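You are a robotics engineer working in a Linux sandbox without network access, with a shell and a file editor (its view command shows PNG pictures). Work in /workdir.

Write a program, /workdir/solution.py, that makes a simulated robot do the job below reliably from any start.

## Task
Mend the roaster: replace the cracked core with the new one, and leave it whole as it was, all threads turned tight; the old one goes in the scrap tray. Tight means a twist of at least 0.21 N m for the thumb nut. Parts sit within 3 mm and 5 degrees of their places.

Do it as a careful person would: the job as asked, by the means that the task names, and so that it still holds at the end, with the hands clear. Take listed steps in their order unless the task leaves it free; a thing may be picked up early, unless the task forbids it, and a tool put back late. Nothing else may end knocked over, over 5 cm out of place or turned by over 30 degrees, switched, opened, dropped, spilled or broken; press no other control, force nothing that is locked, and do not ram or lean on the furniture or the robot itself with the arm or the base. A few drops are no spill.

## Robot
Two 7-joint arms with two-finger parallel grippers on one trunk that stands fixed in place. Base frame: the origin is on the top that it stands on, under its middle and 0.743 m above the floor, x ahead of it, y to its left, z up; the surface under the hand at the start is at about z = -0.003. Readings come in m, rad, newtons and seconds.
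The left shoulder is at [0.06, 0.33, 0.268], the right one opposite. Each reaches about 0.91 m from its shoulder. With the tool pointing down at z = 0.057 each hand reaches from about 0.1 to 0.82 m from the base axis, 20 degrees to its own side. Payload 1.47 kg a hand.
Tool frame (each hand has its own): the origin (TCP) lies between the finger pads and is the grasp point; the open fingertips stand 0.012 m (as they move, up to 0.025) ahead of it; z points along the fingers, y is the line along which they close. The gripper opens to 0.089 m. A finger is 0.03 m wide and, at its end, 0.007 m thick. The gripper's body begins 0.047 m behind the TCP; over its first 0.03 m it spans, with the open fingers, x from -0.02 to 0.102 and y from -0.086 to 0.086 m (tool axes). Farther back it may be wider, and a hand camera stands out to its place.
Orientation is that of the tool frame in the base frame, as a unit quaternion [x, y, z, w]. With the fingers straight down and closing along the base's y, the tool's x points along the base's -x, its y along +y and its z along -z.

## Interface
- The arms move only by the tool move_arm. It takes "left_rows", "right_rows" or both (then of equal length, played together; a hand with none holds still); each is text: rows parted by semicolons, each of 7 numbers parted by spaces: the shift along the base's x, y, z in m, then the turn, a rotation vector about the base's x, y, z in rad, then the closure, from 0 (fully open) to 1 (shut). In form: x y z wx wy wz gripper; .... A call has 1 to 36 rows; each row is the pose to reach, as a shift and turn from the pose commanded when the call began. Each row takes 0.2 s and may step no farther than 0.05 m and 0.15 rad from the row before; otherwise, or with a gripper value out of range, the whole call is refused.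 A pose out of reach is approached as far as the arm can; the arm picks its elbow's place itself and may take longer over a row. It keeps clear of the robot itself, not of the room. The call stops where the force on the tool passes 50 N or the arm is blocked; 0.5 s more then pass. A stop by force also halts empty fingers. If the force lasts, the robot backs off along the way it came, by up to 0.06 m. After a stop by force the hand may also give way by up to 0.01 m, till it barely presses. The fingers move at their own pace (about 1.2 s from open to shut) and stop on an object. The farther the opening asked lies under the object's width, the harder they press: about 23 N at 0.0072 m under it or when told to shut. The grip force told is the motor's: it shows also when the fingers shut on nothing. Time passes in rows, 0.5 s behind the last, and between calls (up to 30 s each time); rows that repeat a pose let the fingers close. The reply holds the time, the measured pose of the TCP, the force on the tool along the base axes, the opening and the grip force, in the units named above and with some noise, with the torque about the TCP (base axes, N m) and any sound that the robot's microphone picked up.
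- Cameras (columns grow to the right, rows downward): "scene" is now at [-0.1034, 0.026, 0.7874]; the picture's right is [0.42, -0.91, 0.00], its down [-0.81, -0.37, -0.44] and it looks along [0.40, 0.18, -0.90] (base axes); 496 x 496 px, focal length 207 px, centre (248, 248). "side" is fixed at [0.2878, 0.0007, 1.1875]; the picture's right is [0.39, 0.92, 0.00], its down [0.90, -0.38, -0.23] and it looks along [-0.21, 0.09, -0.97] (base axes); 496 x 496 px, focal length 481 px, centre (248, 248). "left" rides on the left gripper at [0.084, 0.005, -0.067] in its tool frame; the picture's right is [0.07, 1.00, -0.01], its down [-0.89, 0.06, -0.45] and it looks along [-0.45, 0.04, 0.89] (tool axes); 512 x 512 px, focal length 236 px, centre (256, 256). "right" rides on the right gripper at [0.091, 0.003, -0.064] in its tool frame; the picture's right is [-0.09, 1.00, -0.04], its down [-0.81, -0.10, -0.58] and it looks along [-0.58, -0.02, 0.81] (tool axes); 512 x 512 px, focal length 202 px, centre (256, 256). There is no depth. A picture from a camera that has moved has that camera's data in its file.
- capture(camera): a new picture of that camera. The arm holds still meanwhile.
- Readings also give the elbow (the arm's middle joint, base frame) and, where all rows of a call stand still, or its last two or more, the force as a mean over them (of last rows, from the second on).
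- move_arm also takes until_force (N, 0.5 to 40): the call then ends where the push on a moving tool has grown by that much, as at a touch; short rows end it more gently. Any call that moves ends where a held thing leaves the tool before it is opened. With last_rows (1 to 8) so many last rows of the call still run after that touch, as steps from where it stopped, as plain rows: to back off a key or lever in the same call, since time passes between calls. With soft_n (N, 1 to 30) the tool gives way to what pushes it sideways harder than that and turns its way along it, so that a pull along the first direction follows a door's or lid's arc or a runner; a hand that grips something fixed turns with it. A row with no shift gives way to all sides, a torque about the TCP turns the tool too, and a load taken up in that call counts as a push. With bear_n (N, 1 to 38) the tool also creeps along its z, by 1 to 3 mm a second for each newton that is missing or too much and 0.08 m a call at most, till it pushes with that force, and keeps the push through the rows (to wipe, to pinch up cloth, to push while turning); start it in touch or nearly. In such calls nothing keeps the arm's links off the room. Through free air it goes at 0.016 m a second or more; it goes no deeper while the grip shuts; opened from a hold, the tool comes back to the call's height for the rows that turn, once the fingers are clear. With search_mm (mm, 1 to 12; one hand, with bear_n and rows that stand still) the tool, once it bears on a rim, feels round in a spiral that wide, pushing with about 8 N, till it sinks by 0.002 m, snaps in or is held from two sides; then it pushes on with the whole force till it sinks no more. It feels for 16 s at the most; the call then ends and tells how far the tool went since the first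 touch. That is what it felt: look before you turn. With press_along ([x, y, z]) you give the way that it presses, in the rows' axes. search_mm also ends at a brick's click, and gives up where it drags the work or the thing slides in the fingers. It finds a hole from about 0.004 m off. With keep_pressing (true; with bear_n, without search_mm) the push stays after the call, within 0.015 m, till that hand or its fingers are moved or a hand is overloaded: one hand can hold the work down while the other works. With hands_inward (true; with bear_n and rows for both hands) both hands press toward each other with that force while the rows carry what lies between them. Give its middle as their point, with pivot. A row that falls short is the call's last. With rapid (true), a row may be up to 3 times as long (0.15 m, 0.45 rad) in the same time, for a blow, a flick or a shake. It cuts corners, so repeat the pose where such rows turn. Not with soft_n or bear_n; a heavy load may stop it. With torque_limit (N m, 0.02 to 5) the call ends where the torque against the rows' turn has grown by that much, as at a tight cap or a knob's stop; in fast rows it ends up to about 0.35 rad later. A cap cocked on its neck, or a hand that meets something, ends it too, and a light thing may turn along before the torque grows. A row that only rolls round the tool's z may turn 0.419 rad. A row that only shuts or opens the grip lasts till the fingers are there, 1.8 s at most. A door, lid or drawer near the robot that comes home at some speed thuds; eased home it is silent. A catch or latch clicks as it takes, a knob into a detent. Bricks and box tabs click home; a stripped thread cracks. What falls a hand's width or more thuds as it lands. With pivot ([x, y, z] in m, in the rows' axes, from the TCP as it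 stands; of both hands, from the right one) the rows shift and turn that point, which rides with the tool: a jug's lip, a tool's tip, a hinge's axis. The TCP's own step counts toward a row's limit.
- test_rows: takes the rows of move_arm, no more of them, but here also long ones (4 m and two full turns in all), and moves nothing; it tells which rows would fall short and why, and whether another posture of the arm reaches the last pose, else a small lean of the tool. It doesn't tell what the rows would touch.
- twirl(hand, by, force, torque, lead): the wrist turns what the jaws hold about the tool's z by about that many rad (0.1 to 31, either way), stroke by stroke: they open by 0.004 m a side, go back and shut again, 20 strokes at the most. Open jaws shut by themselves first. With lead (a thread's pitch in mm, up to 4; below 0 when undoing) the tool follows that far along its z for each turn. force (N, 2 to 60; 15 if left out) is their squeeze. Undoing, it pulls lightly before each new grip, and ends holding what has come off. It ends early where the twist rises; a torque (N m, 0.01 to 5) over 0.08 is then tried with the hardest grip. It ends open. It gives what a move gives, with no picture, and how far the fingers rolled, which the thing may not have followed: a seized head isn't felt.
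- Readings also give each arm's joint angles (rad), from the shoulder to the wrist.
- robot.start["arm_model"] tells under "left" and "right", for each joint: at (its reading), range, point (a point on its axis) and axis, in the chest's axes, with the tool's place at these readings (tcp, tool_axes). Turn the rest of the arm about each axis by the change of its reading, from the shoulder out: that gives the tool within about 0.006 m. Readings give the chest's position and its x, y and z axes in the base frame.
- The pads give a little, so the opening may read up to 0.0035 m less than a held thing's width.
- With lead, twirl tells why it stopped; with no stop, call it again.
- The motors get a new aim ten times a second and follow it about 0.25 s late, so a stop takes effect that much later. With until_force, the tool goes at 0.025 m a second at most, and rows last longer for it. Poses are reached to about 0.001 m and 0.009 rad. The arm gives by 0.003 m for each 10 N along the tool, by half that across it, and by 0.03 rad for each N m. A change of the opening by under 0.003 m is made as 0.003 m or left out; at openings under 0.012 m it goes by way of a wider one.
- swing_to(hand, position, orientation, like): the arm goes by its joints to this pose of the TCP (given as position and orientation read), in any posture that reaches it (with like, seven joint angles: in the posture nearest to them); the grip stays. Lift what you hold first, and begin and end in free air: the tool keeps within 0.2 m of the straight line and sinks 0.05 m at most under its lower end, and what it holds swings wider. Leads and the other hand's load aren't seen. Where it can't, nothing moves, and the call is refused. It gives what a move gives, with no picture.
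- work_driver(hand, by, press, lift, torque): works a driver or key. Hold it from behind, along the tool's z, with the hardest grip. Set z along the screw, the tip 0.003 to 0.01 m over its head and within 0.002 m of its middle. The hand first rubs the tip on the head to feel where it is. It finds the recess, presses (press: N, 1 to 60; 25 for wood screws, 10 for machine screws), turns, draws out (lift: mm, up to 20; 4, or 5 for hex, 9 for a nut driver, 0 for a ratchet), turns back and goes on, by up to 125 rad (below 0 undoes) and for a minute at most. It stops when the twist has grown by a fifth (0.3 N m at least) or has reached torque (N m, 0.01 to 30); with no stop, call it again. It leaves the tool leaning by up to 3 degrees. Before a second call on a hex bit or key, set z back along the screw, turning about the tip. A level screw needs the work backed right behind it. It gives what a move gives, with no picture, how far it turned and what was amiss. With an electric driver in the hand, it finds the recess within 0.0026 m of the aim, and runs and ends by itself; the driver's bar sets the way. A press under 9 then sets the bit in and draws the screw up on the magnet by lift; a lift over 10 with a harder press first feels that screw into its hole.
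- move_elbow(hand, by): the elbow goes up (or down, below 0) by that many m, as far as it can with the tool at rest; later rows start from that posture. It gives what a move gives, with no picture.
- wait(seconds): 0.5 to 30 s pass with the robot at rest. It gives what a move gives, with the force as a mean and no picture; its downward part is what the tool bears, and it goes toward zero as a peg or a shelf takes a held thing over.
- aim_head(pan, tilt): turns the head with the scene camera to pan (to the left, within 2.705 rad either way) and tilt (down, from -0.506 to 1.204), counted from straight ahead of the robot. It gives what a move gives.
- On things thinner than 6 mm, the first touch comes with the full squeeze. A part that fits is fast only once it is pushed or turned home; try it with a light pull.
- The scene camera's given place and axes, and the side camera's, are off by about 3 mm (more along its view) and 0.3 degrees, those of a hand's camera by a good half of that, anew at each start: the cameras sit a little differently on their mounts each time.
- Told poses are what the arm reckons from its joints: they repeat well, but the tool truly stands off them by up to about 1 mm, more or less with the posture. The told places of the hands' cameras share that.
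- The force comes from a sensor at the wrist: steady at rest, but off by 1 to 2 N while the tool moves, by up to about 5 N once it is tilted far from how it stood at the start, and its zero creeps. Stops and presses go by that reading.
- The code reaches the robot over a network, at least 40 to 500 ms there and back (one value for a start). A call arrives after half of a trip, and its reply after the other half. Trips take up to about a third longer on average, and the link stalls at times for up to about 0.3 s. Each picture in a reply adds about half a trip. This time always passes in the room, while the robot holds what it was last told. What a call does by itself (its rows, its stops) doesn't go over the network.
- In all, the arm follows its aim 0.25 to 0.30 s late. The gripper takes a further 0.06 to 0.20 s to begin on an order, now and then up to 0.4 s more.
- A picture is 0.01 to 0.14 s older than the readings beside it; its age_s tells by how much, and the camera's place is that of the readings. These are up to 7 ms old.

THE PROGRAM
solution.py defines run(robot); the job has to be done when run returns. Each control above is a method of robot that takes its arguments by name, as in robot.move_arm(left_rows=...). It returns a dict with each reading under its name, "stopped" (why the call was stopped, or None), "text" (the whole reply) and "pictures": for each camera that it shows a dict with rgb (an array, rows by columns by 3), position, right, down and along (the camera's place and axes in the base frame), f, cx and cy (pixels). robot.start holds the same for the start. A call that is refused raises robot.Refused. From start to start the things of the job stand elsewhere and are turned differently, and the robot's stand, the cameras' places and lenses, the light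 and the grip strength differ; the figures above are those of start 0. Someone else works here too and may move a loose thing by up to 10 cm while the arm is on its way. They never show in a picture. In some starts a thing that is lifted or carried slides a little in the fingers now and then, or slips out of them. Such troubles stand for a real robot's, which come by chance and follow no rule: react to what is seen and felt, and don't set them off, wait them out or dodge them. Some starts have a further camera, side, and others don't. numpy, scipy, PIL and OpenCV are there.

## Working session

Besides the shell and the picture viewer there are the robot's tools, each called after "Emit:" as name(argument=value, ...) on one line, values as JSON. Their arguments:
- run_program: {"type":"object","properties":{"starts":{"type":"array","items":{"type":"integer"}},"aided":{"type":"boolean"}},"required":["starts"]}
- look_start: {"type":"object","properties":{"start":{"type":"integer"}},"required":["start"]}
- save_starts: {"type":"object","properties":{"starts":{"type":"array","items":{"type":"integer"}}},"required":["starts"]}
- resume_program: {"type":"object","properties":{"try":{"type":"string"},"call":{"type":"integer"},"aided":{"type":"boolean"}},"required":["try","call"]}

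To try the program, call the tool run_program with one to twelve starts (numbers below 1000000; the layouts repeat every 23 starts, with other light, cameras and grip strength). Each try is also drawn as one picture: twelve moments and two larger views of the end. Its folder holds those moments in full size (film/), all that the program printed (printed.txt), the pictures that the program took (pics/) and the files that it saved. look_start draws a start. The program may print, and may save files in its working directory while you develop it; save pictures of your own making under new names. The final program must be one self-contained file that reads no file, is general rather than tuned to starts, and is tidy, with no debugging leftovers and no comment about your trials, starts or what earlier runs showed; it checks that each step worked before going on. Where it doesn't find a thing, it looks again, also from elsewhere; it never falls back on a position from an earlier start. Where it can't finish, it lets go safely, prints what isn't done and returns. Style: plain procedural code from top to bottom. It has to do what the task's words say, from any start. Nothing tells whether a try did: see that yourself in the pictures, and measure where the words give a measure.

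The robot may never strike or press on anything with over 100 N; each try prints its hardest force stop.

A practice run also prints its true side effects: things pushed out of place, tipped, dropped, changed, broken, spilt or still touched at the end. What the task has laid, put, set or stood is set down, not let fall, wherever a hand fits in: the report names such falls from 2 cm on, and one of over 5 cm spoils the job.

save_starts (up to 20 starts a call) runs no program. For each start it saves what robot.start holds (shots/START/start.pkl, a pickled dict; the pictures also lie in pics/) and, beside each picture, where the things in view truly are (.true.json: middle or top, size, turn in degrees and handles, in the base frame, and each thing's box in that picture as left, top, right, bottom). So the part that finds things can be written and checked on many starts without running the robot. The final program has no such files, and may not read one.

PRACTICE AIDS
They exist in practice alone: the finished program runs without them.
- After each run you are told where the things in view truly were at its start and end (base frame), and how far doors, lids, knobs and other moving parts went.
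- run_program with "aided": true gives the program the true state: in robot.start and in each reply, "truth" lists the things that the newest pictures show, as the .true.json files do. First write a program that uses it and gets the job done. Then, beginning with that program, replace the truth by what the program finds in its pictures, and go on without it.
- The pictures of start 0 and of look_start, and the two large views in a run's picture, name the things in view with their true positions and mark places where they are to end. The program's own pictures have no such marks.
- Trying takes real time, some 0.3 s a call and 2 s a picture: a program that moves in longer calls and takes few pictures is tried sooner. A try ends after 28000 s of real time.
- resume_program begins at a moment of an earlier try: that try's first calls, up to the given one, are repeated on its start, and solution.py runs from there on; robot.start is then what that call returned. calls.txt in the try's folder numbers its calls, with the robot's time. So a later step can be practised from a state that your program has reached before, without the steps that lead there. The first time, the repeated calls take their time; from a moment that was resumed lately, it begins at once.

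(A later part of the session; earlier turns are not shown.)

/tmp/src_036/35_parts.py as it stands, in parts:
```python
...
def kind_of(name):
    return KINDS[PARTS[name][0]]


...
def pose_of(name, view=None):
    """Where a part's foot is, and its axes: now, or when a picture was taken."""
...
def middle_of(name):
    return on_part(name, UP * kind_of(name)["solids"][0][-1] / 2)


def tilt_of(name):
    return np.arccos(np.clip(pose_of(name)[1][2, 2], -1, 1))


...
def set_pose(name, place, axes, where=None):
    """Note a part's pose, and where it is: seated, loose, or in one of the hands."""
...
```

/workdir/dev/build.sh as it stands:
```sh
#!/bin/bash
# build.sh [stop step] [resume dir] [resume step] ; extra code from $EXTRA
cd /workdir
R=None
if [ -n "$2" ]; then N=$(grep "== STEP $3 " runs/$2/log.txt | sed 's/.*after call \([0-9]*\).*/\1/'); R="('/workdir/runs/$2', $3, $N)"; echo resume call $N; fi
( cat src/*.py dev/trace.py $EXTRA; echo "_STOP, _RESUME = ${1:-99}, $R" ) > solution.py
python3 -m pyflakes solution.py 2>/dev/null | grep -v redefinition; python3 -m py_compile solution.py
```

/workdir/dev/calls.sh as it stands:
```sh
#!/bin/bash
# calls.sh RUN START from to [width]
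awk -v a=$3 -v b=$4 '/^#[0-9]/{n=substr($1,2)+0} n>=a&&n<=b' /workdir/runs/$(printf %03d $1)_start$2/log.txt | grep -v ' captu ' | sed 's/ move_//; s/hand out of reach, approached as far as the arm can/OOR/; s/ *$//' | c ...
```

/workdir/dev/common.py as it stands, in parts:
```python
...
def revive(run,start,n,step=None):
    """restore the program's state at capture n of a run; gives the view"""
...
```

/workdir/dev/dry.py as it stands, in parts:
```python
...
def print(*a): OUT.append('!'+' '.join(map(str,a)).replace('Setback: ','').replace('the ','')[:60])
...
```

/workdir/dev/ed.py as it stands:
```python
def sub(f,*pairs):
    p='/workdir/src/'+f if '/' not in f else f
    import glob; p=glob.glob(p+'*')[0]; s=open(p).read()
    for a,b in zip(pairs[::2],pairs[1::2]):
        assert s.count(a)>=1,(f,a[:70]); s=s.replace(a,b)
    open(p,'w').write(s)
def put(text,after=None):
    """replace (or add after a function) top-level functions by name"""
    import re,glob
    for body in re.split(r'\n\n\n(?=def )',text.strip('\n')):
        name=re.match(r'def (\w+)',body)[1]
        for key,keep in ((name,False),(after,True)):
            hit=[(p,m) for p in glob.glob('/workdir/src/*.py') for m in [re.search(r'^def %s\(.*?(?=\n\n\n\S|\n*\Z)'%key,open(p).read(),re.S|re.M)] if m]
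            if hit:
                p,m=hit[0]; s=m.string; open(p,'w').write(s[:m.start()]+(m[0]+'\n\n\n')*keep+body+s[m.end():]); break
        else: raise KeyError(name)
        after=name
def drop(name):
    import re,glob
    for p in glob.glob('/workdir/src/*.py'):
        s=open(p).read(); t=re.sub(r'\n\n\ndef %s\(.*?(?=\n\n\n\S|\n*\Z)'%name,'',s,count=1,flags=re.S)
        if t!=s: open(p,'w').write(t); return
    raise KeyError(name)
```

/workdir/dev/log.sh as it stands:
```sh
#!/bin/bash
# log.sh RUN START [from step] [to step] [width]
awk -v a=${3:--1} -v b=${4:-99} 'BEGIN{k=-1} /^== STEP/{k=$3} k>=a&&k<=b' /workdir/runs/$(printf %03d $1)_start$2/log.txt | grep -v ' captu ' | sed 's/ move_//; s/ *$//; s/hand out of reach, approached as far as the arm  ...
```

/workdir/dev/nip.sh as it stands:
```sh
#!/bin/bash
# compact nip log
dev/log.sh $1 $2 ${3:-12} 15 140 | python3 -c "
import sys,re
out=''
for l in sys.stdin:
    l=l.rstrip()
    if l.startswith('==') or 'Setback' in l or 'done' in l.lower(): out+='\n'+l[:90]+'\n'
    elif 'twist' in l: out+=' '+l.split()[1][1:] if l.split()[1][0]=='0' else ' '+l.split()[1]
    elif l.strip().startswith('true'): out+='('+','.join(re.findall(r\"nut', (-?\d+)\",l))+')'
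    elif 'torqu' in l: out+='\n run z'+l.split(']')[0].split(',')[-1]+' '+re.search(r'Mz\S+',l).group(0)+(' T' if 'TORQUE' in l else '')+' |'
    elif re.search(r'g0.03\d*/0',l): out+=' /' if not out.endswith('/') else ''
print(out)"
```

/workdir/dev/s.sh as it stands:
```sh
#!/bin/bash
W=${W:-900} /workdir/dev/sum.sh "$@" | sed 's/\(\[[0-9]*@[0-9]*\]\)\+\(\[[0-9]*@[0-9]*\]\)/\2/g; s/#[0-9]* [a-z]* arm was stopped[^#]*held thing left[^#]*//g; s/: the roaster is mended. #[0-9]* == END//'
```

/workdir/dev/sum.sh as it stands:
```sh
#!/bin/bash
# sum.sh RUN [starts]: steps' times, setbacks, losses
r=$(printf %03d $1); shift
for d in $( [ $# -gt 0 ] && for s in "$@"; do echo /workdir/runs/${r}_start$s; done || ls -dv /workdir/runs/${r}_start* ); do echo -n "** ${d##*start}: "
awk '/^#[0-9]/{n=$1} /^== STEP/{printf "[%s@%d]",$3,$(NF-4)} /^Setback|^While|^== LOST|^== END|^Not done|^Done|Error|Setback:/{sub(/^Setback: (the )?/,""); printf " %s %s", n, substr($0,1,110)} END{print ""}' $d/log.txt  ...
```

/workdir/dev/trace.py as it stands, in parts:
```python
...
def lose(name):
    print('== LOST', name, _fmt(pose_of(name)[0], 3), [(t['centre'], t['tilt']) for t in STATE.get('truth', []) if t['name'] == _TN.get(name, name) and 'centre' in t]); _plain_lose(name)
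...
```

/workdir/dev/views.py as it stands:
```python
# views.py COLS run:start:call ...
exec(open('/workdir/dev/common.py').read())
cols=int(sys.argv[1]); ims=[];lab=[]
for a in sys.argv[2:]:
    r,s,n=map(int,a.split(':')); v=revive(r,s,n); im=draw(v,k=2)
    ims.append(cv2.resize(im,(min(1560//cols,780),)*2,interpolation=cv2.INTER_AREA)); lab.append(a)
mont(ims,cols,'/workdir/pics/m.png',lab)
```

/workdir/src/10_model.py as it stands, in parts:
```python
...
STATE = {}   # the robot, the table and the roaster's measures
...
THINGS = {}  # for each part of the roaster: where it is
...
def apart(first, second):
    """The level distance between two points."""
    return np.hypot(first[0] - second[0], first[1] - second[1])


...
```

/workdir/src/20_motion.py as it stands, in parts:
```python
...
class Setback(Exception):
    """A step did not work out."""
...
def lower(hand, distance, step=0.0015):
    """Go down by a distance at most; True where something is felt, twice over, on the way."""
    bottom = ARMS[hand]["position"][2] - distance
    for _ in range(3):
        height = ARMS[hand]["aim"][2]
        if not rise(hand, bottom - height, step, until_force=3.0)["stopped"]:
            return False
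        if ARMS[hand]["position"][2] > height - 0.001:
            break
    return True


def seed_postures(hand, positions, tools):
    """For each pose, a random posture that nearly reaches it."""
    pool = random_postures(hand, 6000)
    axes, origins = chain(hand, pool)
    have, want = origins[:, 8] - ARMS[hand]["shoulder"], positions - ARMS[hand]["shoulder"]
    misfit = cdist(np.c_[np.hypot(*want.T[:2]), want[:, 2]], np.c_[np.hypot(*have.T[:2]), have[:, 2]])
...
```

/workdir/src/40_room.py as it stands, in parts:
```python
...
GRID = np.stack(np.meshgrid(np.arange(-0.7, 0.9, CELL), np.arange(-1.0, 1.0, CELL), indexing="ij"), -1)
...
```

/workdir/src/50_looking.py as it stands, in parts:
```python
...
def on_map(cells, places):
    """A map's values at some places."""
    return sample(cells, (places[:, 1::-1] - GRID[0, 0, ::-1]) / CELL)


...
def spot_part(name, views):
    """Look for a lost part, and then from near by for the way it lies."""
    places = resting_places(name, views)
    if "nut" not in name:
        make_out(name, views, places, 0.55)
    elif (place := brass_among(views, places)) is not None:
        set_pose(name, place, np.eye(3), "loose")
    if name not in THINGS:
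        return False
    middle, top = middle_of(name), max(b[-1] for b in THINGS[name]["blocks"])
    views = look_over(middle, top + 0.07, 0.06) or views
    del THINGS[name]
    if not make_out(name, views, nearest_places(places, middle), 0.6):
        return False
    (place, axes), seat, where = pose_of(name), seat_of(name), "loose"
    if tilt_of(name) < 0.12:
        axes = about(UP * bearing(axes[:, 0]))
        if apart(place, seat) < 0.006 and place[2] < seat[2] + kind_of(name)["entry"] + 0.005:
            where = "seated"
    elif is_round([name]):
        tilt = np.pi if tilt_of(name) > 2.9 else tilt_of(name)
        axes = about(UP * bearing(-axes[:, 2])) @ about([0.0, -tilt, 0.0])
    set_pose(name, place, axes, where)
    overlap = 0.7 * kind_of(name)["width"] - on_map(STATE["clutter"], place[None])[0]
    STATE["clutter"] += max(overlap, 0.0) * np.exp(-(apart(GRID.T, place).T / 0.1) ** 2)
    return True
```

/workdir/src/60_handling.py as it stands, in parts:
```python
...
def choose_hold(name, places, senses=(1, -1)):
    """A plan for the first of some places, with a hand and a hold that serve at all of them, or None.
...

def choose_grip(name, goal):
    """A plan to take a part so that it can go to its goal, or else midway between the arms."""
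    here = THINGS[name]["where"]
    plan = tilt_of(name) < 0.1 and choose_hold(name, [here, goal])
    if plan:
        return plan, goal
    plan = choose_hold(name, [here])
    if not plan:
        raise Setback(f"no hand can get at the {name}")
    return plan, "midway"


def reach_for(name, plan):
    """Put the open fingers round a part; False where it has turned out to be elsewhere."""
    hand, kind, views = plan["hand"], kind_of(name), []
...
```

View /workdir/pics/m.png

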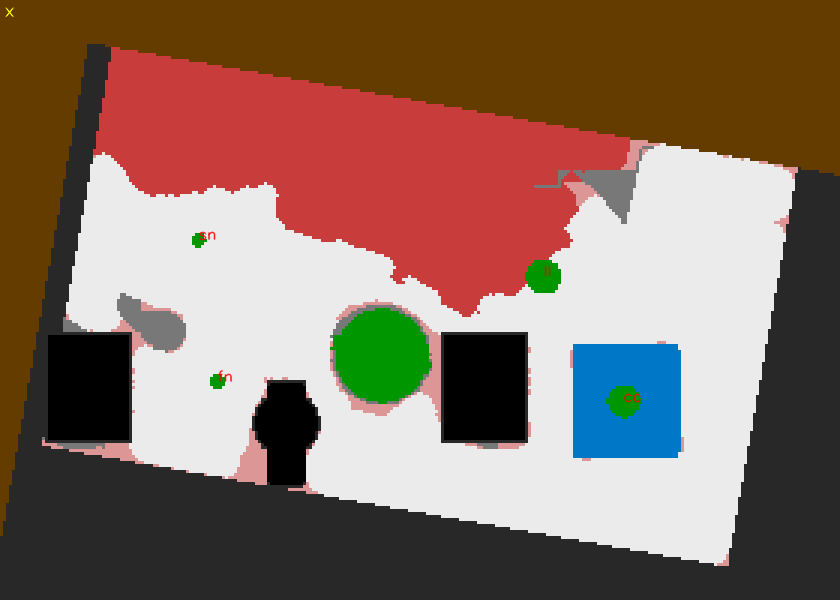

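```bash
cd /workdir && python3 - <<'E'
exec(open('dev/ed.py').read())
sub('50','''    overlap = 0.7 * kind_of(name)["width"] - on_map(STATE["clutter"], place[None])[0]
    STATE["clutter"] += max(overlap, 0.0) * np.exp(-(apart(GRID.T, place).T / 0.1) ** 2)
    return True''','''    return True


def trim_clutter(name, spare):
    """The clutter is mapped with its shadows; draw it back from a part that is seen to stand there."""
    place, radius = middle_of(name), STATE["scale"] * max(solid[5] for solid in kind_of(name)["solids"])
    overlap = radius + spare - on_map(STATE["clutter"], place[None])[0]
    STATE["clutter"] += max(overlap, 0.0) * np.exp(-(apart(GRID.T, place).T / 0.12) ** 2)''')
E
cat > /tmp/t1.py <<'E'
exec(open('/workdir/dev/common.py').read())
vs=[revive(41,40,n) for n in (711,713)]
set_pose('lid',np.array([.2446,-.4287,-.0078]),np.eye(3),'loose')
for sp in (0.0,0.006,0.016,0.026):
    trim_clutter('lid',sp)
    print('clutter',on_map(STATE['clutter'],pose_of('lid')[0][None])); t=time.time()
    try: p,e=choose_grip('lid','seated'); print(e,p['hand'],p['room'],np.arccos(-p['hold'][1][2,2]),time.time()-t)
    except Setback as e: print(e,time.time()-t)
E
python3 /tmp/t1.py; cat src/20_motion.py
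```

```text
clutter [0.0296]
seated right 0.005704127052665314 0.44999999999999984 0.8213620185852051
clutter [0.0356]
seated right 0.011362567258101263 0.44999999999999984 1.0471227169036865
clutter [0.0456]
seated right 0.00792311359731731 0.2500000000000002 0.5679094791412354
clutter [0.0556]
seated right 0.007190145670501679 0.0 0.2890932559967041


# ------------------------------------------------------------------ motion

class Setback(Exception):
    """A step did not work out."""


def take_in(reply):
    """Keep the readings of a reply."""
    for hand, arm in ARMS.items():
        if hand + "_position" in reply:
            arm.update(position=np.array(reply[hand + "_position"]),
                       tool=Rotation.from_quat(reply[hand + "_orientation"]).as_matrix(),
                       joints=np.array(reply[hand + "_joint angles"]),
                       gap=reply[hand + "_finger_gap"], squeeze=reply[hand + "_grip_force"],
                       force=np.array(reply.get(hand + "_mean force", reply[hand + "_wrist_force"])),
                       moment=np.array(reply[hand + "_moment"]))
    return reply


def call(control, **arguments):
    try:
        return take_in(getattr(STATE["robot"], control)(**arguments))
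    except STATE["robot"].Refused as refusal:
        raise Setback(f"{control} was refused: {refusal}") from None


def grips(hand):
    """Whether the opening and the squeeze are those of a hold on what the hand went for."""
    arm = ARMS[hand]
    return arm["squeeze"] > 8 and abs(arm["gap"] - arm["width"]) < 0.006


def checked(hand, reply):
    """A reply, provided that it tells of no stop but one asked for and of no lost load."""
    if reply["stopped"] and "asked" not in reply["stopped"]:
        raise Setback(f"the {hand} arm was {reply['stopped']}")
    for name in parts_that_are(hand):
        if not grips(hand):
            raise Setback(f"the {name} has left the {hand} hand")
    return reply


def note_aim(hand, position, tool):
    """Keep the pose that rows start from: the one last asked for, unless the arm did not get there."""
    arm = ARMS[hand]
    there = (np.linalg.norm(position - arm["position"]) < 0.004
             and np.linalg.norm(turn_between(tool, arm["tool"])) < 0.025)
    arm["aim"], arm["aimed tool"] = (position, tool) if there else (arm["position"], arm["tool"])
    return there


def closure_for(gap):
    return float(np.clip(1 - gap / FULL_GAP, 0, 1))


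def play(hand, rows, **options):
    """Run rows of shift, turn and closure with one hand."""
    arm, last = ARMS[hand], np.array(rows[-1])
    text = "; ".join(" ".join(f"{value:.5f}" for value in row) for row in rows)
    reply = call("move_arm", **{hand + "_rows": text}, **options)
    arm["closure"], shift = last[6], last[:3]
    if not reply["stopped"]:
        there = note_aim(hand, arm["aim"] + shift, about(last[3:6]) @ arm["aimed tool"])
        if not there and "out of reach" in reply["text"]:
            raise Setback(f"the {hand} arm falls short")
    elif "row's line" in reply["stopped"]:
        done = (arm["position"] - arm["aim"]) @ shift / (shift @ shift + 1e-12)
        note_aim(hand, arm["aim"] + done * shift, arm["aimed tool"])
    else:
        note_aim(hand, arm["position"], arm["tool"])
    return checked(hand, reply)


def move(hand, position=None, tool=None, gap=None, step=0.04, rest=0, **options):
    """Go straight to a pose; rest is the number of still rows at the end."""
    arm = ARMS[hand]
    shift = np.zeros(3) if position is None else position - arm["aim"]
    turn = np.zeros(3) if tool is None else turn_between(arm["aimed tool"], tool)
    closure = arm["closure"] if gap is None else closure_for(gap)
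    count = max(np.linalg.norm(shift) / step, np.linalg.norm(turn) / 0.14)
    count = int(np.clip(np.ceil(count), 1, 36 - rest))
    shares = np.r_[np.arange(1, count + 1) / count, np.ones(rest)]
    return play(hand, [[*(shift * s), *(turn * s), closure] for s in shares], **options)


def rise(hand, distance, step=0.02, **options):
    return move(hand, ARMS[hand]["aim"] + UP * distance, step=step, **options)


def lower(hand, distance, step=0.0015):
    """Go down by a distance at most; True where something is felt, twice over, on the way."""
    bottom = ARMS[hand]["position"][2] - distance
    for _ in range(3):
        height = ARMS[hand]["aim"][2]
        if not rise(hand, bottom - height, step, until_force=3.0)["stopped"]:
            return False
        if ARMS[hand]["position"][2] > height - 0.001:
            break
    return True


def seed_postures(hand, positions, tools):
    """For each pose, a random posture that nearly reaches it."""
    pool = random_postures(hand, 6000)
    axes, origins = chain(hand, pool)
    have, want = origins[:, 8] - ARMS[hand]["shoulder"], positions - ARMS[hand]["shoulder"]
    misfit = cdist(np.c_[np.hypot(*want.T[:2]), want[:, 2]], np.c_[np.hypot(*have.T[:2]), have[:, 2]])
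    nearest = np.argpartition(misfit, 60, axis=1)
    pick = nearest[np.arange(len(want)), STATE["dice"].integers(60, size=len(want))]
    swivel = bearing(want.T) - bearing(have[pick].T)
    roll = bearing(tools[:, :, 0].T) - bearing(axes[pick, 8, :, 0].T) - swivel
    seeds = pool[pick]
    seeds[:, 0] = wrapped(seeds[:, 0] - SIDE[hand] * swivel)
    seeds[:, 6] = wrapped(seeds[:, 6] + SIDE[hand] * roll)
    return seeds


def follow(hand, joints, positions, tools):
    """The postures that rows pass through, from each start along its list of poses."""
    sweep, worst = [], 0.0
    for k in range(positions.shape[1]):
        before = max(k - 1, 0)
        shift = positions[:, k] - positions[:, before]
        turn = turn_between(tools[:, before], tools[:, k])
        count = int(max(np.abs(shift).max() / 0.045, np.abs(turn).max() / 0.35)) + 1
        for share in np.arange(1, count + 1) / count:
            joints, miss = solve_joints(hand, joints, positions[:, before] + share * shift,
                                        about(share * turn) @ tools[:, before], 3 if k else 7)
            sweep.append(joints)
            worst = np.maximum(worst, miss)
    return np.stack(sweep, 1), worst < 0.002


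def joint_distance(first, second):
    return np.linalg.norm(np.subtract(second, first) * JOINT_WEIGHTS, axis=-1)


def try_postures(hand, seeds, ways, outfit, skip):
    """For each posture and its way, the postures that it leads through and the least room on them."""
    positions, tools = (np.array([[pose[k] for pose in way] for way in ways]) for k in (0, 1))
    sweeps, reached = follow(hand, seeds, positions, tools)
    room = np.where(reached & is_easy(sweeps[:, 0]), AMPLE_ROOM, -1.0)
    for k in range(sweeps.shape[1]):
        hopeful = np.flatnonzero(room > -0.01)
        if len(hopeful):
            room[hopeful] = np.minimum(room[hopeful], slack(hand, sweeps[hopeful, k], outfit, skip, alone=True))
    return sweeps, room


def best_plan(hand, ways, outfit, skip=(), costs=0.0, tries=400):
    """The best of several ways (lists of poses), with a posture that keeps it clear.

    Gives None where none is clear.
    """
    index = np.resize(np.arange(len(ways)), tries)
    seeds = seed_postures(hand, *map(np.array, zip(*(ways[i][0] for i in index))))
    seeds[:len(ways)] = ARMS[hand]["joints"]
    sweeps, room = try_postures(hand, seeds, [ways[i] for i in index], outfit, skip)
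    if -0.01 < room.max() < 0.012:
        leaders = np.resize(np.argsort(-room)[:min(20, np.sum(room > -0.01))], 200)
        index, seeds = index[leaders], sweeps[leaders, 0]
        seeds[20:] += STATE["dice"].normal(size=(180, 7)) * 0.3
        sweeps, room = try_postures(hand, seeds, [ways[i] for i in index], outfit, skip)
    journey = joint_distance(ARMS[hand]["joints"], sweeps[:, 0])
    writhing = np.abs(np.diff(sweeps[:, :, :6], axis=1)).max(2, initial=0.0).sum(1)
    twisting = (sweeps[:, 0, [2, 4]] ** 2).sum(1) + 2 * (np.abs(sweeps[:, 0, 1]) < 0.07)
    failures = (joint_distance(np.reshape(ARMS[hand]["dead ends"], (-1, 1, 7)), sweeps[:, 0]) < 0.8).sum(0)
    score = (room - 0.003 * journey - 0.002 * writhing - 0.001 * twisting - 0.02 * failures
             - np.maximum(ROOM_ENOUGH - room, 0.0) * 2 - np.broadcast_to(costs, len(ways))[index])
    best = np.where(room > 0, score, -np.inf).argmax()
    if room[best] <= 0:
        return None
    return {"hand": hand, "index": index[best], "way": ways[index[best]], "sweep": sweeps[best],
            "room": room[best], "score": score[best], "failures": failures[best],
            "outfit": outfit, "skip": skip}


def path_through(stops):
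    """Postures close together along the swings from each stop to the next."""
    return np.vstack([np.linspace(first, second, int(joint_distance(first, second) / 0.035) + 3)
                      for first, second in zip(stops, stops[1:])])


def is_gentle(hand, first, second):
    """Whether a swing keeps the tool near its straight line, and a load upright."""
    axes, origins = chain(hand, np.linspace(first, second, 9))
    tcp, lean = origins[:, 8], np.arccos(np.clip(-axes[:, 8, 2, 2], -1, 1))
    return (tcp[:, 2].min() > min(tcp[0, 2], tcp[-1, 2]) - 0.035
            and cdist(tcp, np.linspace(tcp[0], tcp[-1], 12)).min(1).max() < 0.15
            and lean.max() < max(lean[0], lean[-1]) + (0.15 if parts_that_are(hand) else 0.4))


def legs(hand, first, second):
    """The stops of the fewest gentle swings from one posture to another, or None."""
    for count in range(1, 5):
        stops = np.linspace(first, second, count + 1)
        stops[1:-1] = levelled(hand, stops[1:-1])
        if is_easy(stops[1:-1]).all() and all(is_gentle(hand, *ends) for ends in zip(stops, stops[1:])):
            return stops
    return None


def swing_is_clear(hand, first, second, outfit, alone):
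    """Whether the way from one posture to another keeps its distance from everything."""
    stops = legs(hand, first, second)
    if stops is None:
        return False
    path = path_through(stops)
    steps = np.arange(len(path))
    for some in (np.r_[steps[::5], -1], steps):
        room = slack(hand, path[some], outfit, alone=alone)
        eased = np.minimum(room[0] + 0.002 * steps, room[-1] + 0.002 * steps[::-1]) - 0.004
        wanted = np.clip(min(room[0], room[-1]) - 0.002, 0.008, SWING_MARGIN)
        if (room < np.minimum(eased, wanted)[some]).any():
            return False
    return True


def grow(hand, tree, target, allowed):
    """Add a step toward a posture to a tree of routes; gives the new route, if any."""
    route = tree[joint_distance([route[-1] for route in tree], target).argmin()]
    distance = joint_distance(route[-1], target)
    if distance > 0.7:
        target = levelled(hand, [route[-1] + (target - route[-1]) * 0.55 / distance])[0]
    if allowed(route[-1], target):
        tree.append(route + [target])
        return tree[-1]
    return None


def find_route(hand, goal, alone, patience=1200):
    """The stops on the way to a posture: by way of lifts, or else by two random trees that meet."""
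    outfit, dice, ends = outfit_of(hand), STATE["dice"], np.array([ARMS[hand]["joints"], goal])
    least = np.clip(slack(hand, ends, outfit, alone=alone).min(), 0.008, SWING_MARGIN)

    def clear(first, second):
        return swing_is_clear(hand, first, second, outfit, alone)

    def allowed(first, second):
        return (is_easy(second) and slack(hand, second, outfit, alone=alone)[0] >= least
                and clear(first, second))

    axes, origins = chain(hand, ends)
    lifts = np.outer([0.04, 0.08, 0.13, 0.19, 0.26], UP)
    trees = [[[end]] + [[end, up] for up in solve_joints(hand, [end] * 5, tcp + lifts, tool, 6)[0]
                        if allowed(end, up)]
             for end, tcp, tool in zip(ends, origins[:, 8], axes[:, 8])]
    pairs = sorted(((out, back[::-1]) for out in trees[0] for back in trees[1]),
                   key=lambda pair: route_length(pair[0] + pair[1]))
    routes = next(([out + home] for out, home in pairs if clear(out[-1], home[0])), [])
    for turn in range(0 if routes else patience):
        own, other = trees[turn % 2], trees[1 - turn % 2]
        target = own[dice.integers(len(own))][-1] + dice.uniform(0.15, 0.9) * dice.normal(size=7)
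        out = back = grow(hand, own, levelled(hand, [target])[0], allowed)
        for _ in range(12):
            back = back and grow(hand, other, out[-1], allowed)
            if back and back[-1] is out[-1]:
                routes.append(shortened((out + back[-2::-1])[::1 - 2 * (turn % 2)], clear))
                break
        if routes and len(routes) + turn / 100 > 6:
            break
    if not routes:
        return None
    best = min(routes, key=route_length)
    return [ends[0]] + [stop for pair in zip(best, best[1:]) for stop in legs(hand, *pair)[1:]]


def shortened(stops, clear):
    """A route without the stops that can be passed by."""
    route, here = [stops[0]], 0
    while here < len(stops) - 1:
        here = next(k for k in range(len(stops) - 1, here, -1)
                    if k == here + 1 or clear(stops[here], stops[k]))
        route.append(stops[here])
    return route


def route_length(stops):
    return (0.3 + joint_distance(stops[:-1], stops[1:])).sum()


def swing(hand, first, second):
    """Swing from one posture to another, but go by rows where the robot finds that too near to itself."""
    axes, origins = chain(hand, second)
    position, tool = origins[0, 8], axes[0, 8]
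    try:
        reply = call("swing_to", hand=hand, position=position.round(5).tolist(), like=second.round(4).tolist(),
                     orientation=Rotation.from_matrix(tool).as_quat().round(6).tolist())
    except Setback:
        if joint_distance(first, second) < 0.15:
            move(hand, position, tool, step=0.02)
        else:
            swing(hand, first, (first + second) / 2)
            swing(hand, (first + second) / 2, second)
    else:
        note_aim(hand, position, tool)
        checked(hand, reply)


def swing_along(hand, stops):
    """Swing through some postures; False where the arm strays from them."""
    for joints in stops:
        swing(hand, ARMS[hand]["joints"], joints)
        if np.abs(ARMS[hand]["joints"] - joints).max() > 0.14:
            return False
    return True


def make_way(hand, postures, outfit):
    """Take the other arm out of the space that this one needs; False where it is still in it."""
    other = OTHER[hand]
    centres, radii = arm_balls(hand, postures, outfit)
    needed = (centres[:, UPPER_ARM:].reshape(-1, 3), np.tile(radii[UPPER_ARM:], len(postures)))

    def distances(joints):
        own, own_radii = arm_balls(other, joints)
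        return np.concatenate([ball_distances(own[k:k + 40, UPPER_ARM:], own_radii[UPPER_ARM:], *needed)
                               for k in range(0, len(own), 40)])

    now = ARMS[other]["joints"]
    present = distances(now)[0]
    if present > 0.045:
        return True
    near = levelled(other, now + STATE["dice"].normal(size=(400, 7)) * 0.5)
    rests = np.vstack([near[is_easy(near)], random_postures(other, 800)])
    rests[:, 6] = np.clip(now[6], -2.7, 2.7)
    room = slack(other, rests, outfit_of(other))
    usable = (room > 0.004) & (chain(other, rests)[1][:, 8, 2] > 0.22)
    rests, room = rests[usable], room[usable]
    gaps = distances(np.vstack([rests, now]))[:-1]
    score = (np.minimum(gaps, 0.07) + 0.2 * np.minimum(gaps, 0.15) + np.minimum(room, 0.025)
             - 0.012 * joint_distance(now, rests))
    score[gaps < present + 0.008] = -np.inf
    for patience in (100, 100, 300, 300, 1200):
        if score.max(initial=-np.inf) == -np.inf:
            break
        rest = rests[score.argmax()]
        route = find_route(other, rest, False, patience)
        if route and swing_along(other, route[1:]):
            break
        score -= 0.03 * (joint_distance(rests, rest) < 0.8) * (route is None)
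    return distances(ARMS[other]["joints"])[0] >= SELF_MARGIN


def travel(plan):
    """Swing to the beginning of a plan, with the other arm out of the way; False where there is no route."""
    hand, sweep = plan["hand"], plan["sweep"]
    outfit = np.vstack([outfit_of(hand), plan["outfit"]])
    STATE["plan"] = plan
    for _ in range(6):
        route = find_route(hand, sweep[0], alone=True)
        if route and not make_way(hand, np.vstack([path_through(route)[::4], sweep]), outfit):
            route = make_way(hand, sweep, outfit) and find_route(hand, sweep[0], alone=False)
        if not route:
            break
        if swing_along(hand, route[1:]) or still_clear(plan):
            return True
    give_up_plan()
    return False


def give_up_plan():
    """Note that the latest plan has failed, so that another is chosen next."""
    plan = STATE.pop("plan", None)
    if plan:
        ARMS[plan["hand"]]["dead ends"].append(plan["sweep"][0])


def still_clear(plan):
    """Whether the hand is at a plan's beginning, in a posture that serves as well."""
    hand = plan["hand"]
    positions, tools = (np.array([part]) for part in zip(*plan["way"]))
    if np.linalg.norm(positions[0, 0] - ARMS[hand]["position"]) > 0.005:
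        return False
    sweeps, reached = follow(hand, ARMS[hand]["joints"], positions, tools)
    room = slack(hand, sweeps[0], plan["outfit"], plan["skip"]).min()
    return reached[0] and room > plan["room"] / 2
```

```bash
cd /workdir && python3 - <<'E'
exec(open('dev/ed.py').read())
put('''
def choose_grip(name, goal):
    """A plan to take a part so that it can go to its goal, or else midway between the arms."""
    here = THINGS[name]["where"]
    for spare in (0.005, 0.015, 0.025):
        trim_clutter(name, spare)
        if tilt_of(name) < 0.1 and (plan := choose_hold(name, [here, goal])):
            return plan, goal
        if plan := choose_hold(name, [here]):
            return plan, "midway"
    if here == "loose":
        lose(name)
    raise Setback(f"no hand can get at the {name}")
''')
E
dev/build.sh 99 041_start40 9
```

```text
resume call 704
```

Emit:
resume_program(try="041_start40", call=704, aided=true)

```text
start 40: the program ran to its end; ended at 2001 s after 831 calls; force stops 0; side effects: none; picture: runs/042_start40/film.png
truly, at the start (base frame, m): roaster base middle [0.108, -0.156, 0.079], turned -106.0 degrees; new core middle [0.152, 0.2, 0.051], turned -59.0 degrees; roaster jacket middle [0.114, -0.158, 0.098], turned -106.0 degrees; clamp yoke middle [0.114, -0.158, 0.151], turned -106.0 degrees; roaster lid middle [0.114, -0.158, 0.185], turned -106.0 degrees; thumb nut middle [0.133, -0.091, 0.163], turned -106.0 degrees; thumb nut middle [0.095, -0.225, 0.163], turned -106.0 degrees; scrap tray top [0.038, -0.561, -0.004], turned -85.0 degrees; leaflet middle [0.363, -0.212, 0.12], turned -107.0 degrees; wire basket middle [0.46, 0.145, 0.048], turned -83.0 degrees
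truly, at the end (base frame, m): roaster base middle [0.107, -0.158, 0.079], turned -108.0 degrees; new core middle [0.112, -0.16, 0.08], turned 30.0 degrees; roaster jacket middle [0.112, -0.159, 0.098], turned -175.0 degrees; clamp yoke middle [0.112, -0.159, 0.15], turned -107.0 degrees; roaster lid middle [0.112, -0.159, 0.185], turned -175.0 degrees; thumb nut middle [0.133, -0.093, 0.163], turned 25.0 degrees; thumb nut middle [0.091, -0.226, 0.163], turned -101.0 degrees; cracked core middle [0.039, -0.561, 0.055], turned 96.0 degrees; scrap tray top [0.038, -0.561, -0.004], turned -85.0 degrees; scrap tray middle [0.038, -0.561, 0.007], turned -85.0 degrees; wire basket middle [0.46, 0.145, 0.048], turned -83.0 degrees
```

```bash
cd /workdir; dev/s.sh 42 | head; dev/nip.sh 42 40 | head -30
```

```text
** 40: [9@0] #709 == LOST lid [0.226,-0.525,-0.008] [([0.24, -0.456, 0.01], 0)][11@1179] #882 second nut is no longer between the fingers. #930 second nut is no longer between the fingers.[15@1946] #1533 Not done [] #1535 == END t 2000.4

== STEP 12 second nut snug after call 1309 t 1746.2 scale 0.9587 table -0.0078
 /
 run z0.1884 Mz0.04 | / .00 -0.00 .05 -0.00 .02 .03 /
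 run z0.1881 Mz0.06 | / .00 .01 .03 .02 .03 .04 /
 run z0.1882 Mz0.04 | / -0.02 -0.02 -0.01 .03 .04 .05 /
 run z0.187 Mz0.02 | / .01 .01 .02 .01 .02 .01 /
 run z0.1871 Mz0.09 | / .08 .15 .14 .18 .21 /
== STEP 13 first nut tight after call 1395 t 1849.5 scale 0.9587 table -0.0078
 /
 run z0.1835 Mz0.03 | / .04 .08 .04 -0.02 -0.04 .02 /
 run z0.1827 Mz-0.12 T | / .11 .16 .18 .15 .18 .23 .26 .27 .23 .27 .30 .24 .34 .23 .18 .16 .19 .17 .09 .12 .09 .19 .25 /
== STEP 14 second nut tight after call 1449 t 1908.2 scale 0.9587 table -0.0078
 /
 run z0.187 Mz-0.04 T | / .15 .28 .26 .28 .24 .20 .16 .10 .12 .05 .14 .21 .30 .28 .21 .21 .19 .14 .15 .11 .01 .14 /
== STEP 15 first nut tight after call 1487 t 1946.1 scale 0.9587 table -0.0078
 / .08 .07 .11 .18 .23 .28 .23 .29 .33 .31 .29 .23 .20 .20 .15 .13 .07 .04 .15 .22 .29 .27 .25 /
Not done []
 /
== END t 2000.4
```

View /workdir/runs/042_start40/film.png

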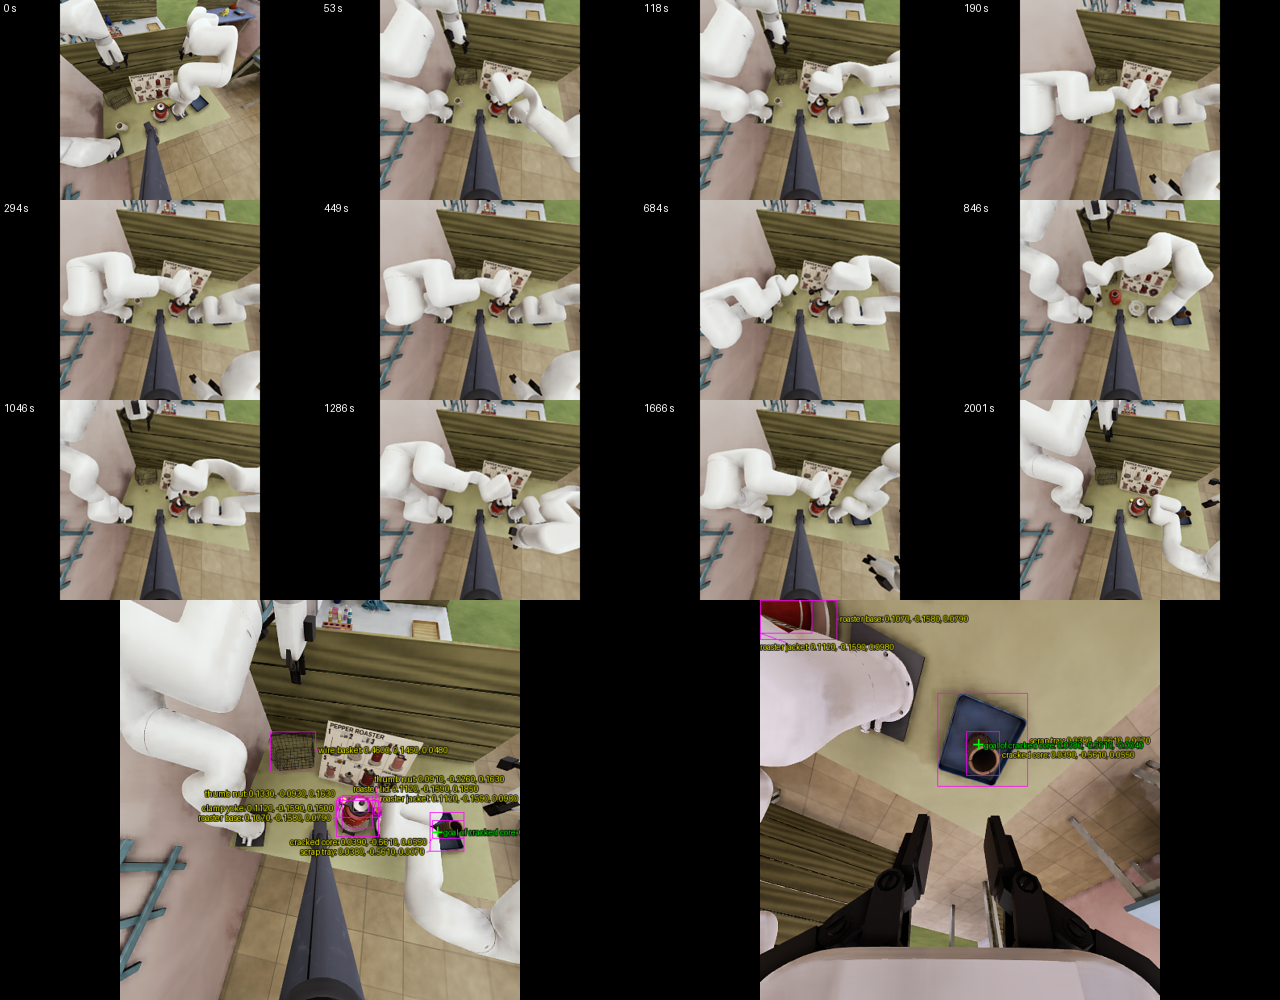

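```bash
cd /workdir && dev/calls.sh 42 40 866 935 150 | head -120; python3 dev/views.py 3 42:40:882 42:40:930 42:40:873 2>&1 | tail -3
```

```text
#866 1213.4 l [0.0956,-0.2174,0.2384] y1.44 F[-0.9,0.5,0.7] Mz0.05 g0.0248/24 err[0.2,-0.7,0.3]t0/0.1
#867 1214.8 l [0.0957,-0.2176,0.2205] y1.44 F[-1.,0.6,0.8] Mz0.05 g0.0248/23 err[0.3,-0.9,0.4]t0/0.1 until=3.0
   fit second nut left 0.88 d[-0.,0.2,0.5] err[0.3,-0.7,0.9] tilt 0/0.1
   fit base+ seated 0.59 d[0.1,0.,0.1] true [0.108, -0.157] -105.0 z0.9
   fit second rod seated 0.56 d[0.,0.,0.]
#869 1216.2 l [0.0959,-0.2178,0.2209] y1.44 F[-0.9,0.8,0.7] Mz0.05 g0.0248/24 err[-0.5,-0.9,1.3]t0/0.1
#870 1217.7 l [0.0958,-0.2179,0.2019] y1.44 F[-0.8,0.7,0.8] Mz0.05 g0.0248/24 err[-0.6,-1.,1.3]t0/0.1 until=3.0
#871 1218.5 l [0.0959,-0.2178,0.2021] y1.44 F[-0.8,0.5,0.9] Mz0.04 g0.0248/24 err[-0.5,-0.9,1.5]t0/0.1
#872 1220.7 l [0.0955,-0.2174,0.1931] y1.44 F[-0.9,0.9,1.4] Mz0.05 g0.0248/24 err[-0.9,-0.5,0.5]t0/0.1 until=3.0 TOUCH
#873 1221.9 l [0.0955,-0.2174,0.1931] y1.44 F[-0.9,0.6,1.5] Mz0.04 g0.0248/25 err[-0.8,-0.4,0.5]t0/0.2 until=3.0 TOUCH
#874 1224.2 l [0.1026,-0.223,0.193] y0.39 F[-3.,3.2,4.1] Mz0.04 g0.0248/24 torqu=0.2
#875 1225.9 l [0.1026,-0.2229,0.1929] y0.39 F[-1.6,0.6,1.5] Mz0.05 g0.0341/0
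#876 1228.2 l [0.0958,-0.2177,0.193] y1.44 F[-0.8,0.5,1.2] Mz0.04 g0.0341/0
   fit second nut seated 0.45 d[0.,0.,0.] err[-0.8,-0.4,1.3] tilt 0/0.0
   fit second nut seated 0.48 d[0.,0.,0.] err[-0.8,-0.4,1.3] tilt 0/0.0
#878 1230.0 l [0.0954,-0.2178,0.1931] y1.44 F[-1.5,0.8,1.5] Mz0.03 g0.0248/24
#879 1232.2 l [0.1021,-0.2231,0.1931] y0.39 F[-4.7,-0.1,4.2] Mz0.06 g0.0248/24 torqu=0.2
#880 1234.3 l [0.102,-0.223,0.1931] y0.39 F[-2.,0.3,1.8] Mz0.05 g0.0341/0
#881 1236.5 l [0.0959,-0.2169,0.1943] y1.45 F[-0.6,0.8,1.3] Mz0.03 g0.0341/0
   fit second nut seated 0.36 d[0.,0.,0.] err[-0.8,-0.4,1.1] tilt 0/0.0
   fit second nut seated 0.37 d[0.,0.,0.] err[-0.8,-0.4,1.1] tilt 0/0.0
Setback: the second nut is no longer between the fingers.
#883 1238.8 l [0.095,-0.2174,0.2233] y1.44 F[-0.8,0.5,1.] Mz0.03 g0.0341/0 until=9.0
#884 1241.7 l [0.0952,-0.2172,0.2232] y1.44 F[-0.9,0.5,1.2] Mz0.04 g0.038/0
  plan left seated room 0.017 lean 0.48 stroke 0.5 [0.094,-0.227,0.157]
#885 1243.8 swing l [0.1017,-0.2189,0.2389] y0.78 F[-1.3,0.8,1.7] Mz0.09 g0.038/0 q[1.36,0.09,0.01,2.01,0.54,0.84,1.83] dq0.06
   fit base+ seated 0.75 d[-0.7,0.3,-0.2] true [0.108, -0.157] -105.0 z0.7
   fit second nut seated 0.94 d[0.2,0.,0.] err[-1.,-0.2,0.9] tilt 0/0.0
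#887 1245.9 l [0.1019,-0.2182,0.219] y0.79 F[-1.5,0.7,1.5] Mz0.1 g0.038/0
   fit base+ seated 0.72 d[0.1,0.1,0.] true [0.108, -0.157] -105.0 z0.7
   fit second nut seated 0.81 d[0.2,0.1,0.] err[-0.7,0.,0.9] tilt 0/0.0
#889 1247.3 l [0.1019,-0.2181,0.2181] y0.79 F[-1.3,0.4,1.4] Mz0.07 g0.038/0
#890 1250.1 l [0.1021,-0.2182,0.1931] y0.79 F[-1.4,0.7,1.6] Mz0.09 g0.038/0 until=3.0
#891 1251.4 l [0.1025,-0.2179,0.1929] y0.79 F[-1.5,1.,1.8] Mz0.06 g0.0252/24
#892 1253.2 l [0.0974,-0.2146,0.1927] y1.31 F[-0.9,0.7,1.5] Mz0.08 g0.0252/24
#893 1254.5 l [0.0974,-0.2146,0.1927] y1.31 F[-1.,0.7,1.4] Mz0.07 g0.0345/0
#894 1255.9 l [0.1017,-0.2175,0.1938] y0.78 F[-1.6,0.7,1.5] Mz0.09 g0.0345/0
   fit second nut seated 0.79 d[0.2,0.1,-0.2] err[-0.6,0.1,0.8] tilt 0/0.0
#896 1257.7 l [0.1024,-0.218,0.1936] y0.78 F[-1.2,0.5,1.7] Mz0.09 g0.0252/24
#897 1259.1 l [0.0972,-0.2149,0.1935] y1.31 F[-1.6,0.8,1.5] Mz0.04 g0.0252/24
#898 1260.2 l [0.0972,-0.2149,0.1935] y1.31 F[-1.1,0.8,1.5] Mz0.05 g0.0345/0
#899 1261.7 l [0.1023,-0.2179,0.1934] y0.77 F[-1.5,1.,1.5] Mz0.11 g0.0345/0
   fit second nut seated 0.82 d[-0.1,-0.1,0.2] err[-0.7,-0.,1.1] tilt 0/0.0
#901 1263.3 l [0.1024,-0.218,0.1932] y0.78 F[-1.4,0.6,1.7] Mz0.1 g0.0252/24
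#902 1264.9 l [0.0971,-0.2147,0.193] y1.31 F[-1.6,0.6,1.4] Mz0.02 g0.0252/24
#903 1266.2 l [0.0972,-0.2147,0.193] y1.31 F[-1.1,0.6,1.5] Mz0.05 g0.0345/0
#904 1267.6 l [0.1029,-0.2182,0.1937] y0.78 F[-1.1,0.6,1.7] Mz0.06 g0.0345/0
   fit second nut seated 0.85 d[-0.,0.,-0.] err[0.3,0.,1.2] tilt 0/0.0
#906 1269.5 l [0.1025,-0.218,0.1934] y0.78 F[-1.6,0.8,1.8] Mz0.07 g0.0252/24
#907 1271.0 l [0.0974,-0.2152,0.1933] y1.30 F[-2.2,1.1,1.6] Mz0.08 g0.0252/24
#908 1272.2 l [0.0974,-0.2152,0.1933] y1.30 F[-1.2,0.8,1.6] Mz0.06 g0.0345/0
#909 1273.7 l [0.1023,-0.218,0.1935] y0.78 F[-1.5,0.6,1.6] Mz0.08 g0.0345/0
   fit second nut seated 0.83 d[-0.,0.1,-0.] err[0.2,0.1,0.2] tilt 0/0.0
#911 1275.3 l [0.1025,-0.2177,0.1938] y0.78 F[-1.4,0.4,1.6] Mz0.07 g0.0252/24
#912 1276.7 l [0.0973,-0.215,0.1937] y1.31 F[-0.8,0.7,1.6] Mz0.07 g0.0252/24
#913 1278.0 l [0.097,-0.215,0.1964] y1.30 F[-0.9,0.7,1.2] Mz0.06 g0.0252/24
#914 1279.7 l [0.0976,-0.2152,0.2111] y1.30 F[-1.1,0.8,1.] Mz0.07 g0.0252/24 err[-0.5,-0.1,0.7]t0/0.0 until=9.0
#915 1280.8 l [0.0974,-0.2147,0.246] y1.30 F[-1.,0.7,1.] Mz0.06 g0.0252/24 err[-0.6,0.4,0.6]t0/0.1
  plan left seated room 0.019 lean 0.48 stroke -0.5 [0.094,-0.226,0.157]
#916 1282.0 swing l [0.0952,-0.215,0.2386] y1.43 F[-1.,0.6,1.] Mz0.05 g0.0252/24 q[1.45,-0.03,0.04,2.22,0.23,0.49,2.73] dq0.17 err[-0.5,-0.1,1.2]t0/0.
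   fit second nut left 0.83 d[-0.,-0.1,-0.2] err[-0.5,-0.3,1.] tilt 0/0.1
   fit base+ seated 0.68 d[0.5,-0.5,-0.] true [0.108, -0.157] -105.0 z0.7
   fit second rod seated 0.73 d[0.1,0.3,0.]
#918 1283.3 l [0.0963,-0.2151,0.2386] y1.43 F[-0.9,0.5,1.2] Mz0.05 g0.0252/24 err[-0.4,-0.4,1.]t0/0.1
#919 1284.8 l [0.0959,-0.215,0.2206] y1.43 F[-0.9,0.7,1.1] Mz0.05 g0.0252/24 err[0.2,0.7,1.]t0/0.1 until=3.0
   fit second nut left 0.83 d[0.1,0.2,0.4] err[-0.7,-0.1,0.4] tilt 0/0.1
   fit base+ seated 0.64 d[0.1,0.,0.2] true [0.108, -0.157] -105.0 z0.8
   fit second rod seated 0.59 d[0.,0.,0.]
#921 1286.2 l [0.0962,-0.2149,0.2211] y1.43 F[-0.8,0.7,1.3] Mz0.05 g0.0252/24 err[-0.4,0.,0.9]t0/0.1
#922 1287.7 l [0.0964,-0.215,0.2022] y1.43 F[-1.,0.5,1.3] Mz0.07 g0.0252/24 err[-0.2,0.9,1.]t0/0.1 until=3.0
#923 1288.6 l [0.0964,-0.2149,0.2024] y1.43 F[-1.1,0.4,1.5] Mz0.06 g0.0252/24 err[-0.2,0.,1.2]t0/0.1
#924 1290.5 l [0.096,-0.2151,0.1968] y1.43 F[-0.9,0.9,1.] Mz0.05 g0.0252/24 err[-0.6,-0.2,1.6]t4/0.1 until=3.0 TOUCH
#925 1292.0 l [0.0956,-0.2153,0.1946] y1.43 F[-1.,0.7,2.] Mz0.04 g0.0252/24 err[-1.,-0.5,2.4]t5/0.1 until=3.0 TOUCH
#926 1293.3 l [0.0957,-0.2153,0.1945] y1.43 F[-0.9,0.7,2.] Mz0.03 g0.0252/24 err[-0.9,-0.5,2.3]t5/0.1 until=3.0 TOUCH
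#927 1294.8 l [0.1012,-0.2171,0.1937] y0.91 F[-1.3,0.1,2.1] Mz0.06 g0.0252/24 torqu=0.2
#928 1296.0 l [0.1012,-0.2171,0.1936] y0.91 F[-1.4,0.5,1.9] Mz0.09 g0.0341/0
#929 1297.5 l [0.0959,-0.2151,0.194] y1.43 F[-1.,0.6,1.5] Mz0.06 g0.0341/0
   fit second nut seated 0.00 d[0.,0.,0.] err[0.1,-0.5,1.2] tilt 0/0.0
   fit second nut seated 0.00 d[0.,0.,0.] err[0.1,-0.5,1.2] tilt 0/0.0
Setback: the second nut is no longer between the fingers.
#931 1299.7 l [0.0964,-0.2149,0.2251] y1.43 F[-1.,0.7,1.4] Mz0.06 g0.0341/0 until=9.0
#932 1303.0 l [0.0963,-0.2148,0.2247] y1.43 F[-1.,0.6,1.4] Mz0.05 g0.038/0
  plan left seated room 0.017 lean 0.48 stroke 0.5 [0.094,-0.226,0.157]
#933 1304.2 swing l [0.0962,-0.2153,0.2658] y1.43 F[-0.9,0.8,1.7] Mz0.04 g0.038/0 q[1.4,-0.06,0.08,2.18,0.22,0.56,2.75] dq0.01
#934 1306.3 swing l [0.1031,-0.2185,0.2385] y0.79 F[-1.6,0.5,2.] Mz0.09 g0.038/0 q[0.3,0.18,1.12,2.03,0.33,0.77,1.97] dq0.04
   fit base+ seated 0.64 d[-1.,-0.1,0.1] true [0.108, -0.157] -105.0 z1.0
   fit second nut seated 0.82 d[0.9,0.6,0.] err[0.3,0.,1.3] tilt 0/0.0
  File "<string>", line 88, in revive
  File "<string>", line 15, in load
FileNotFoundError: [Errno 2] No such file or directory: '/workdir/runs/042_start40/c873.pkl'
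```

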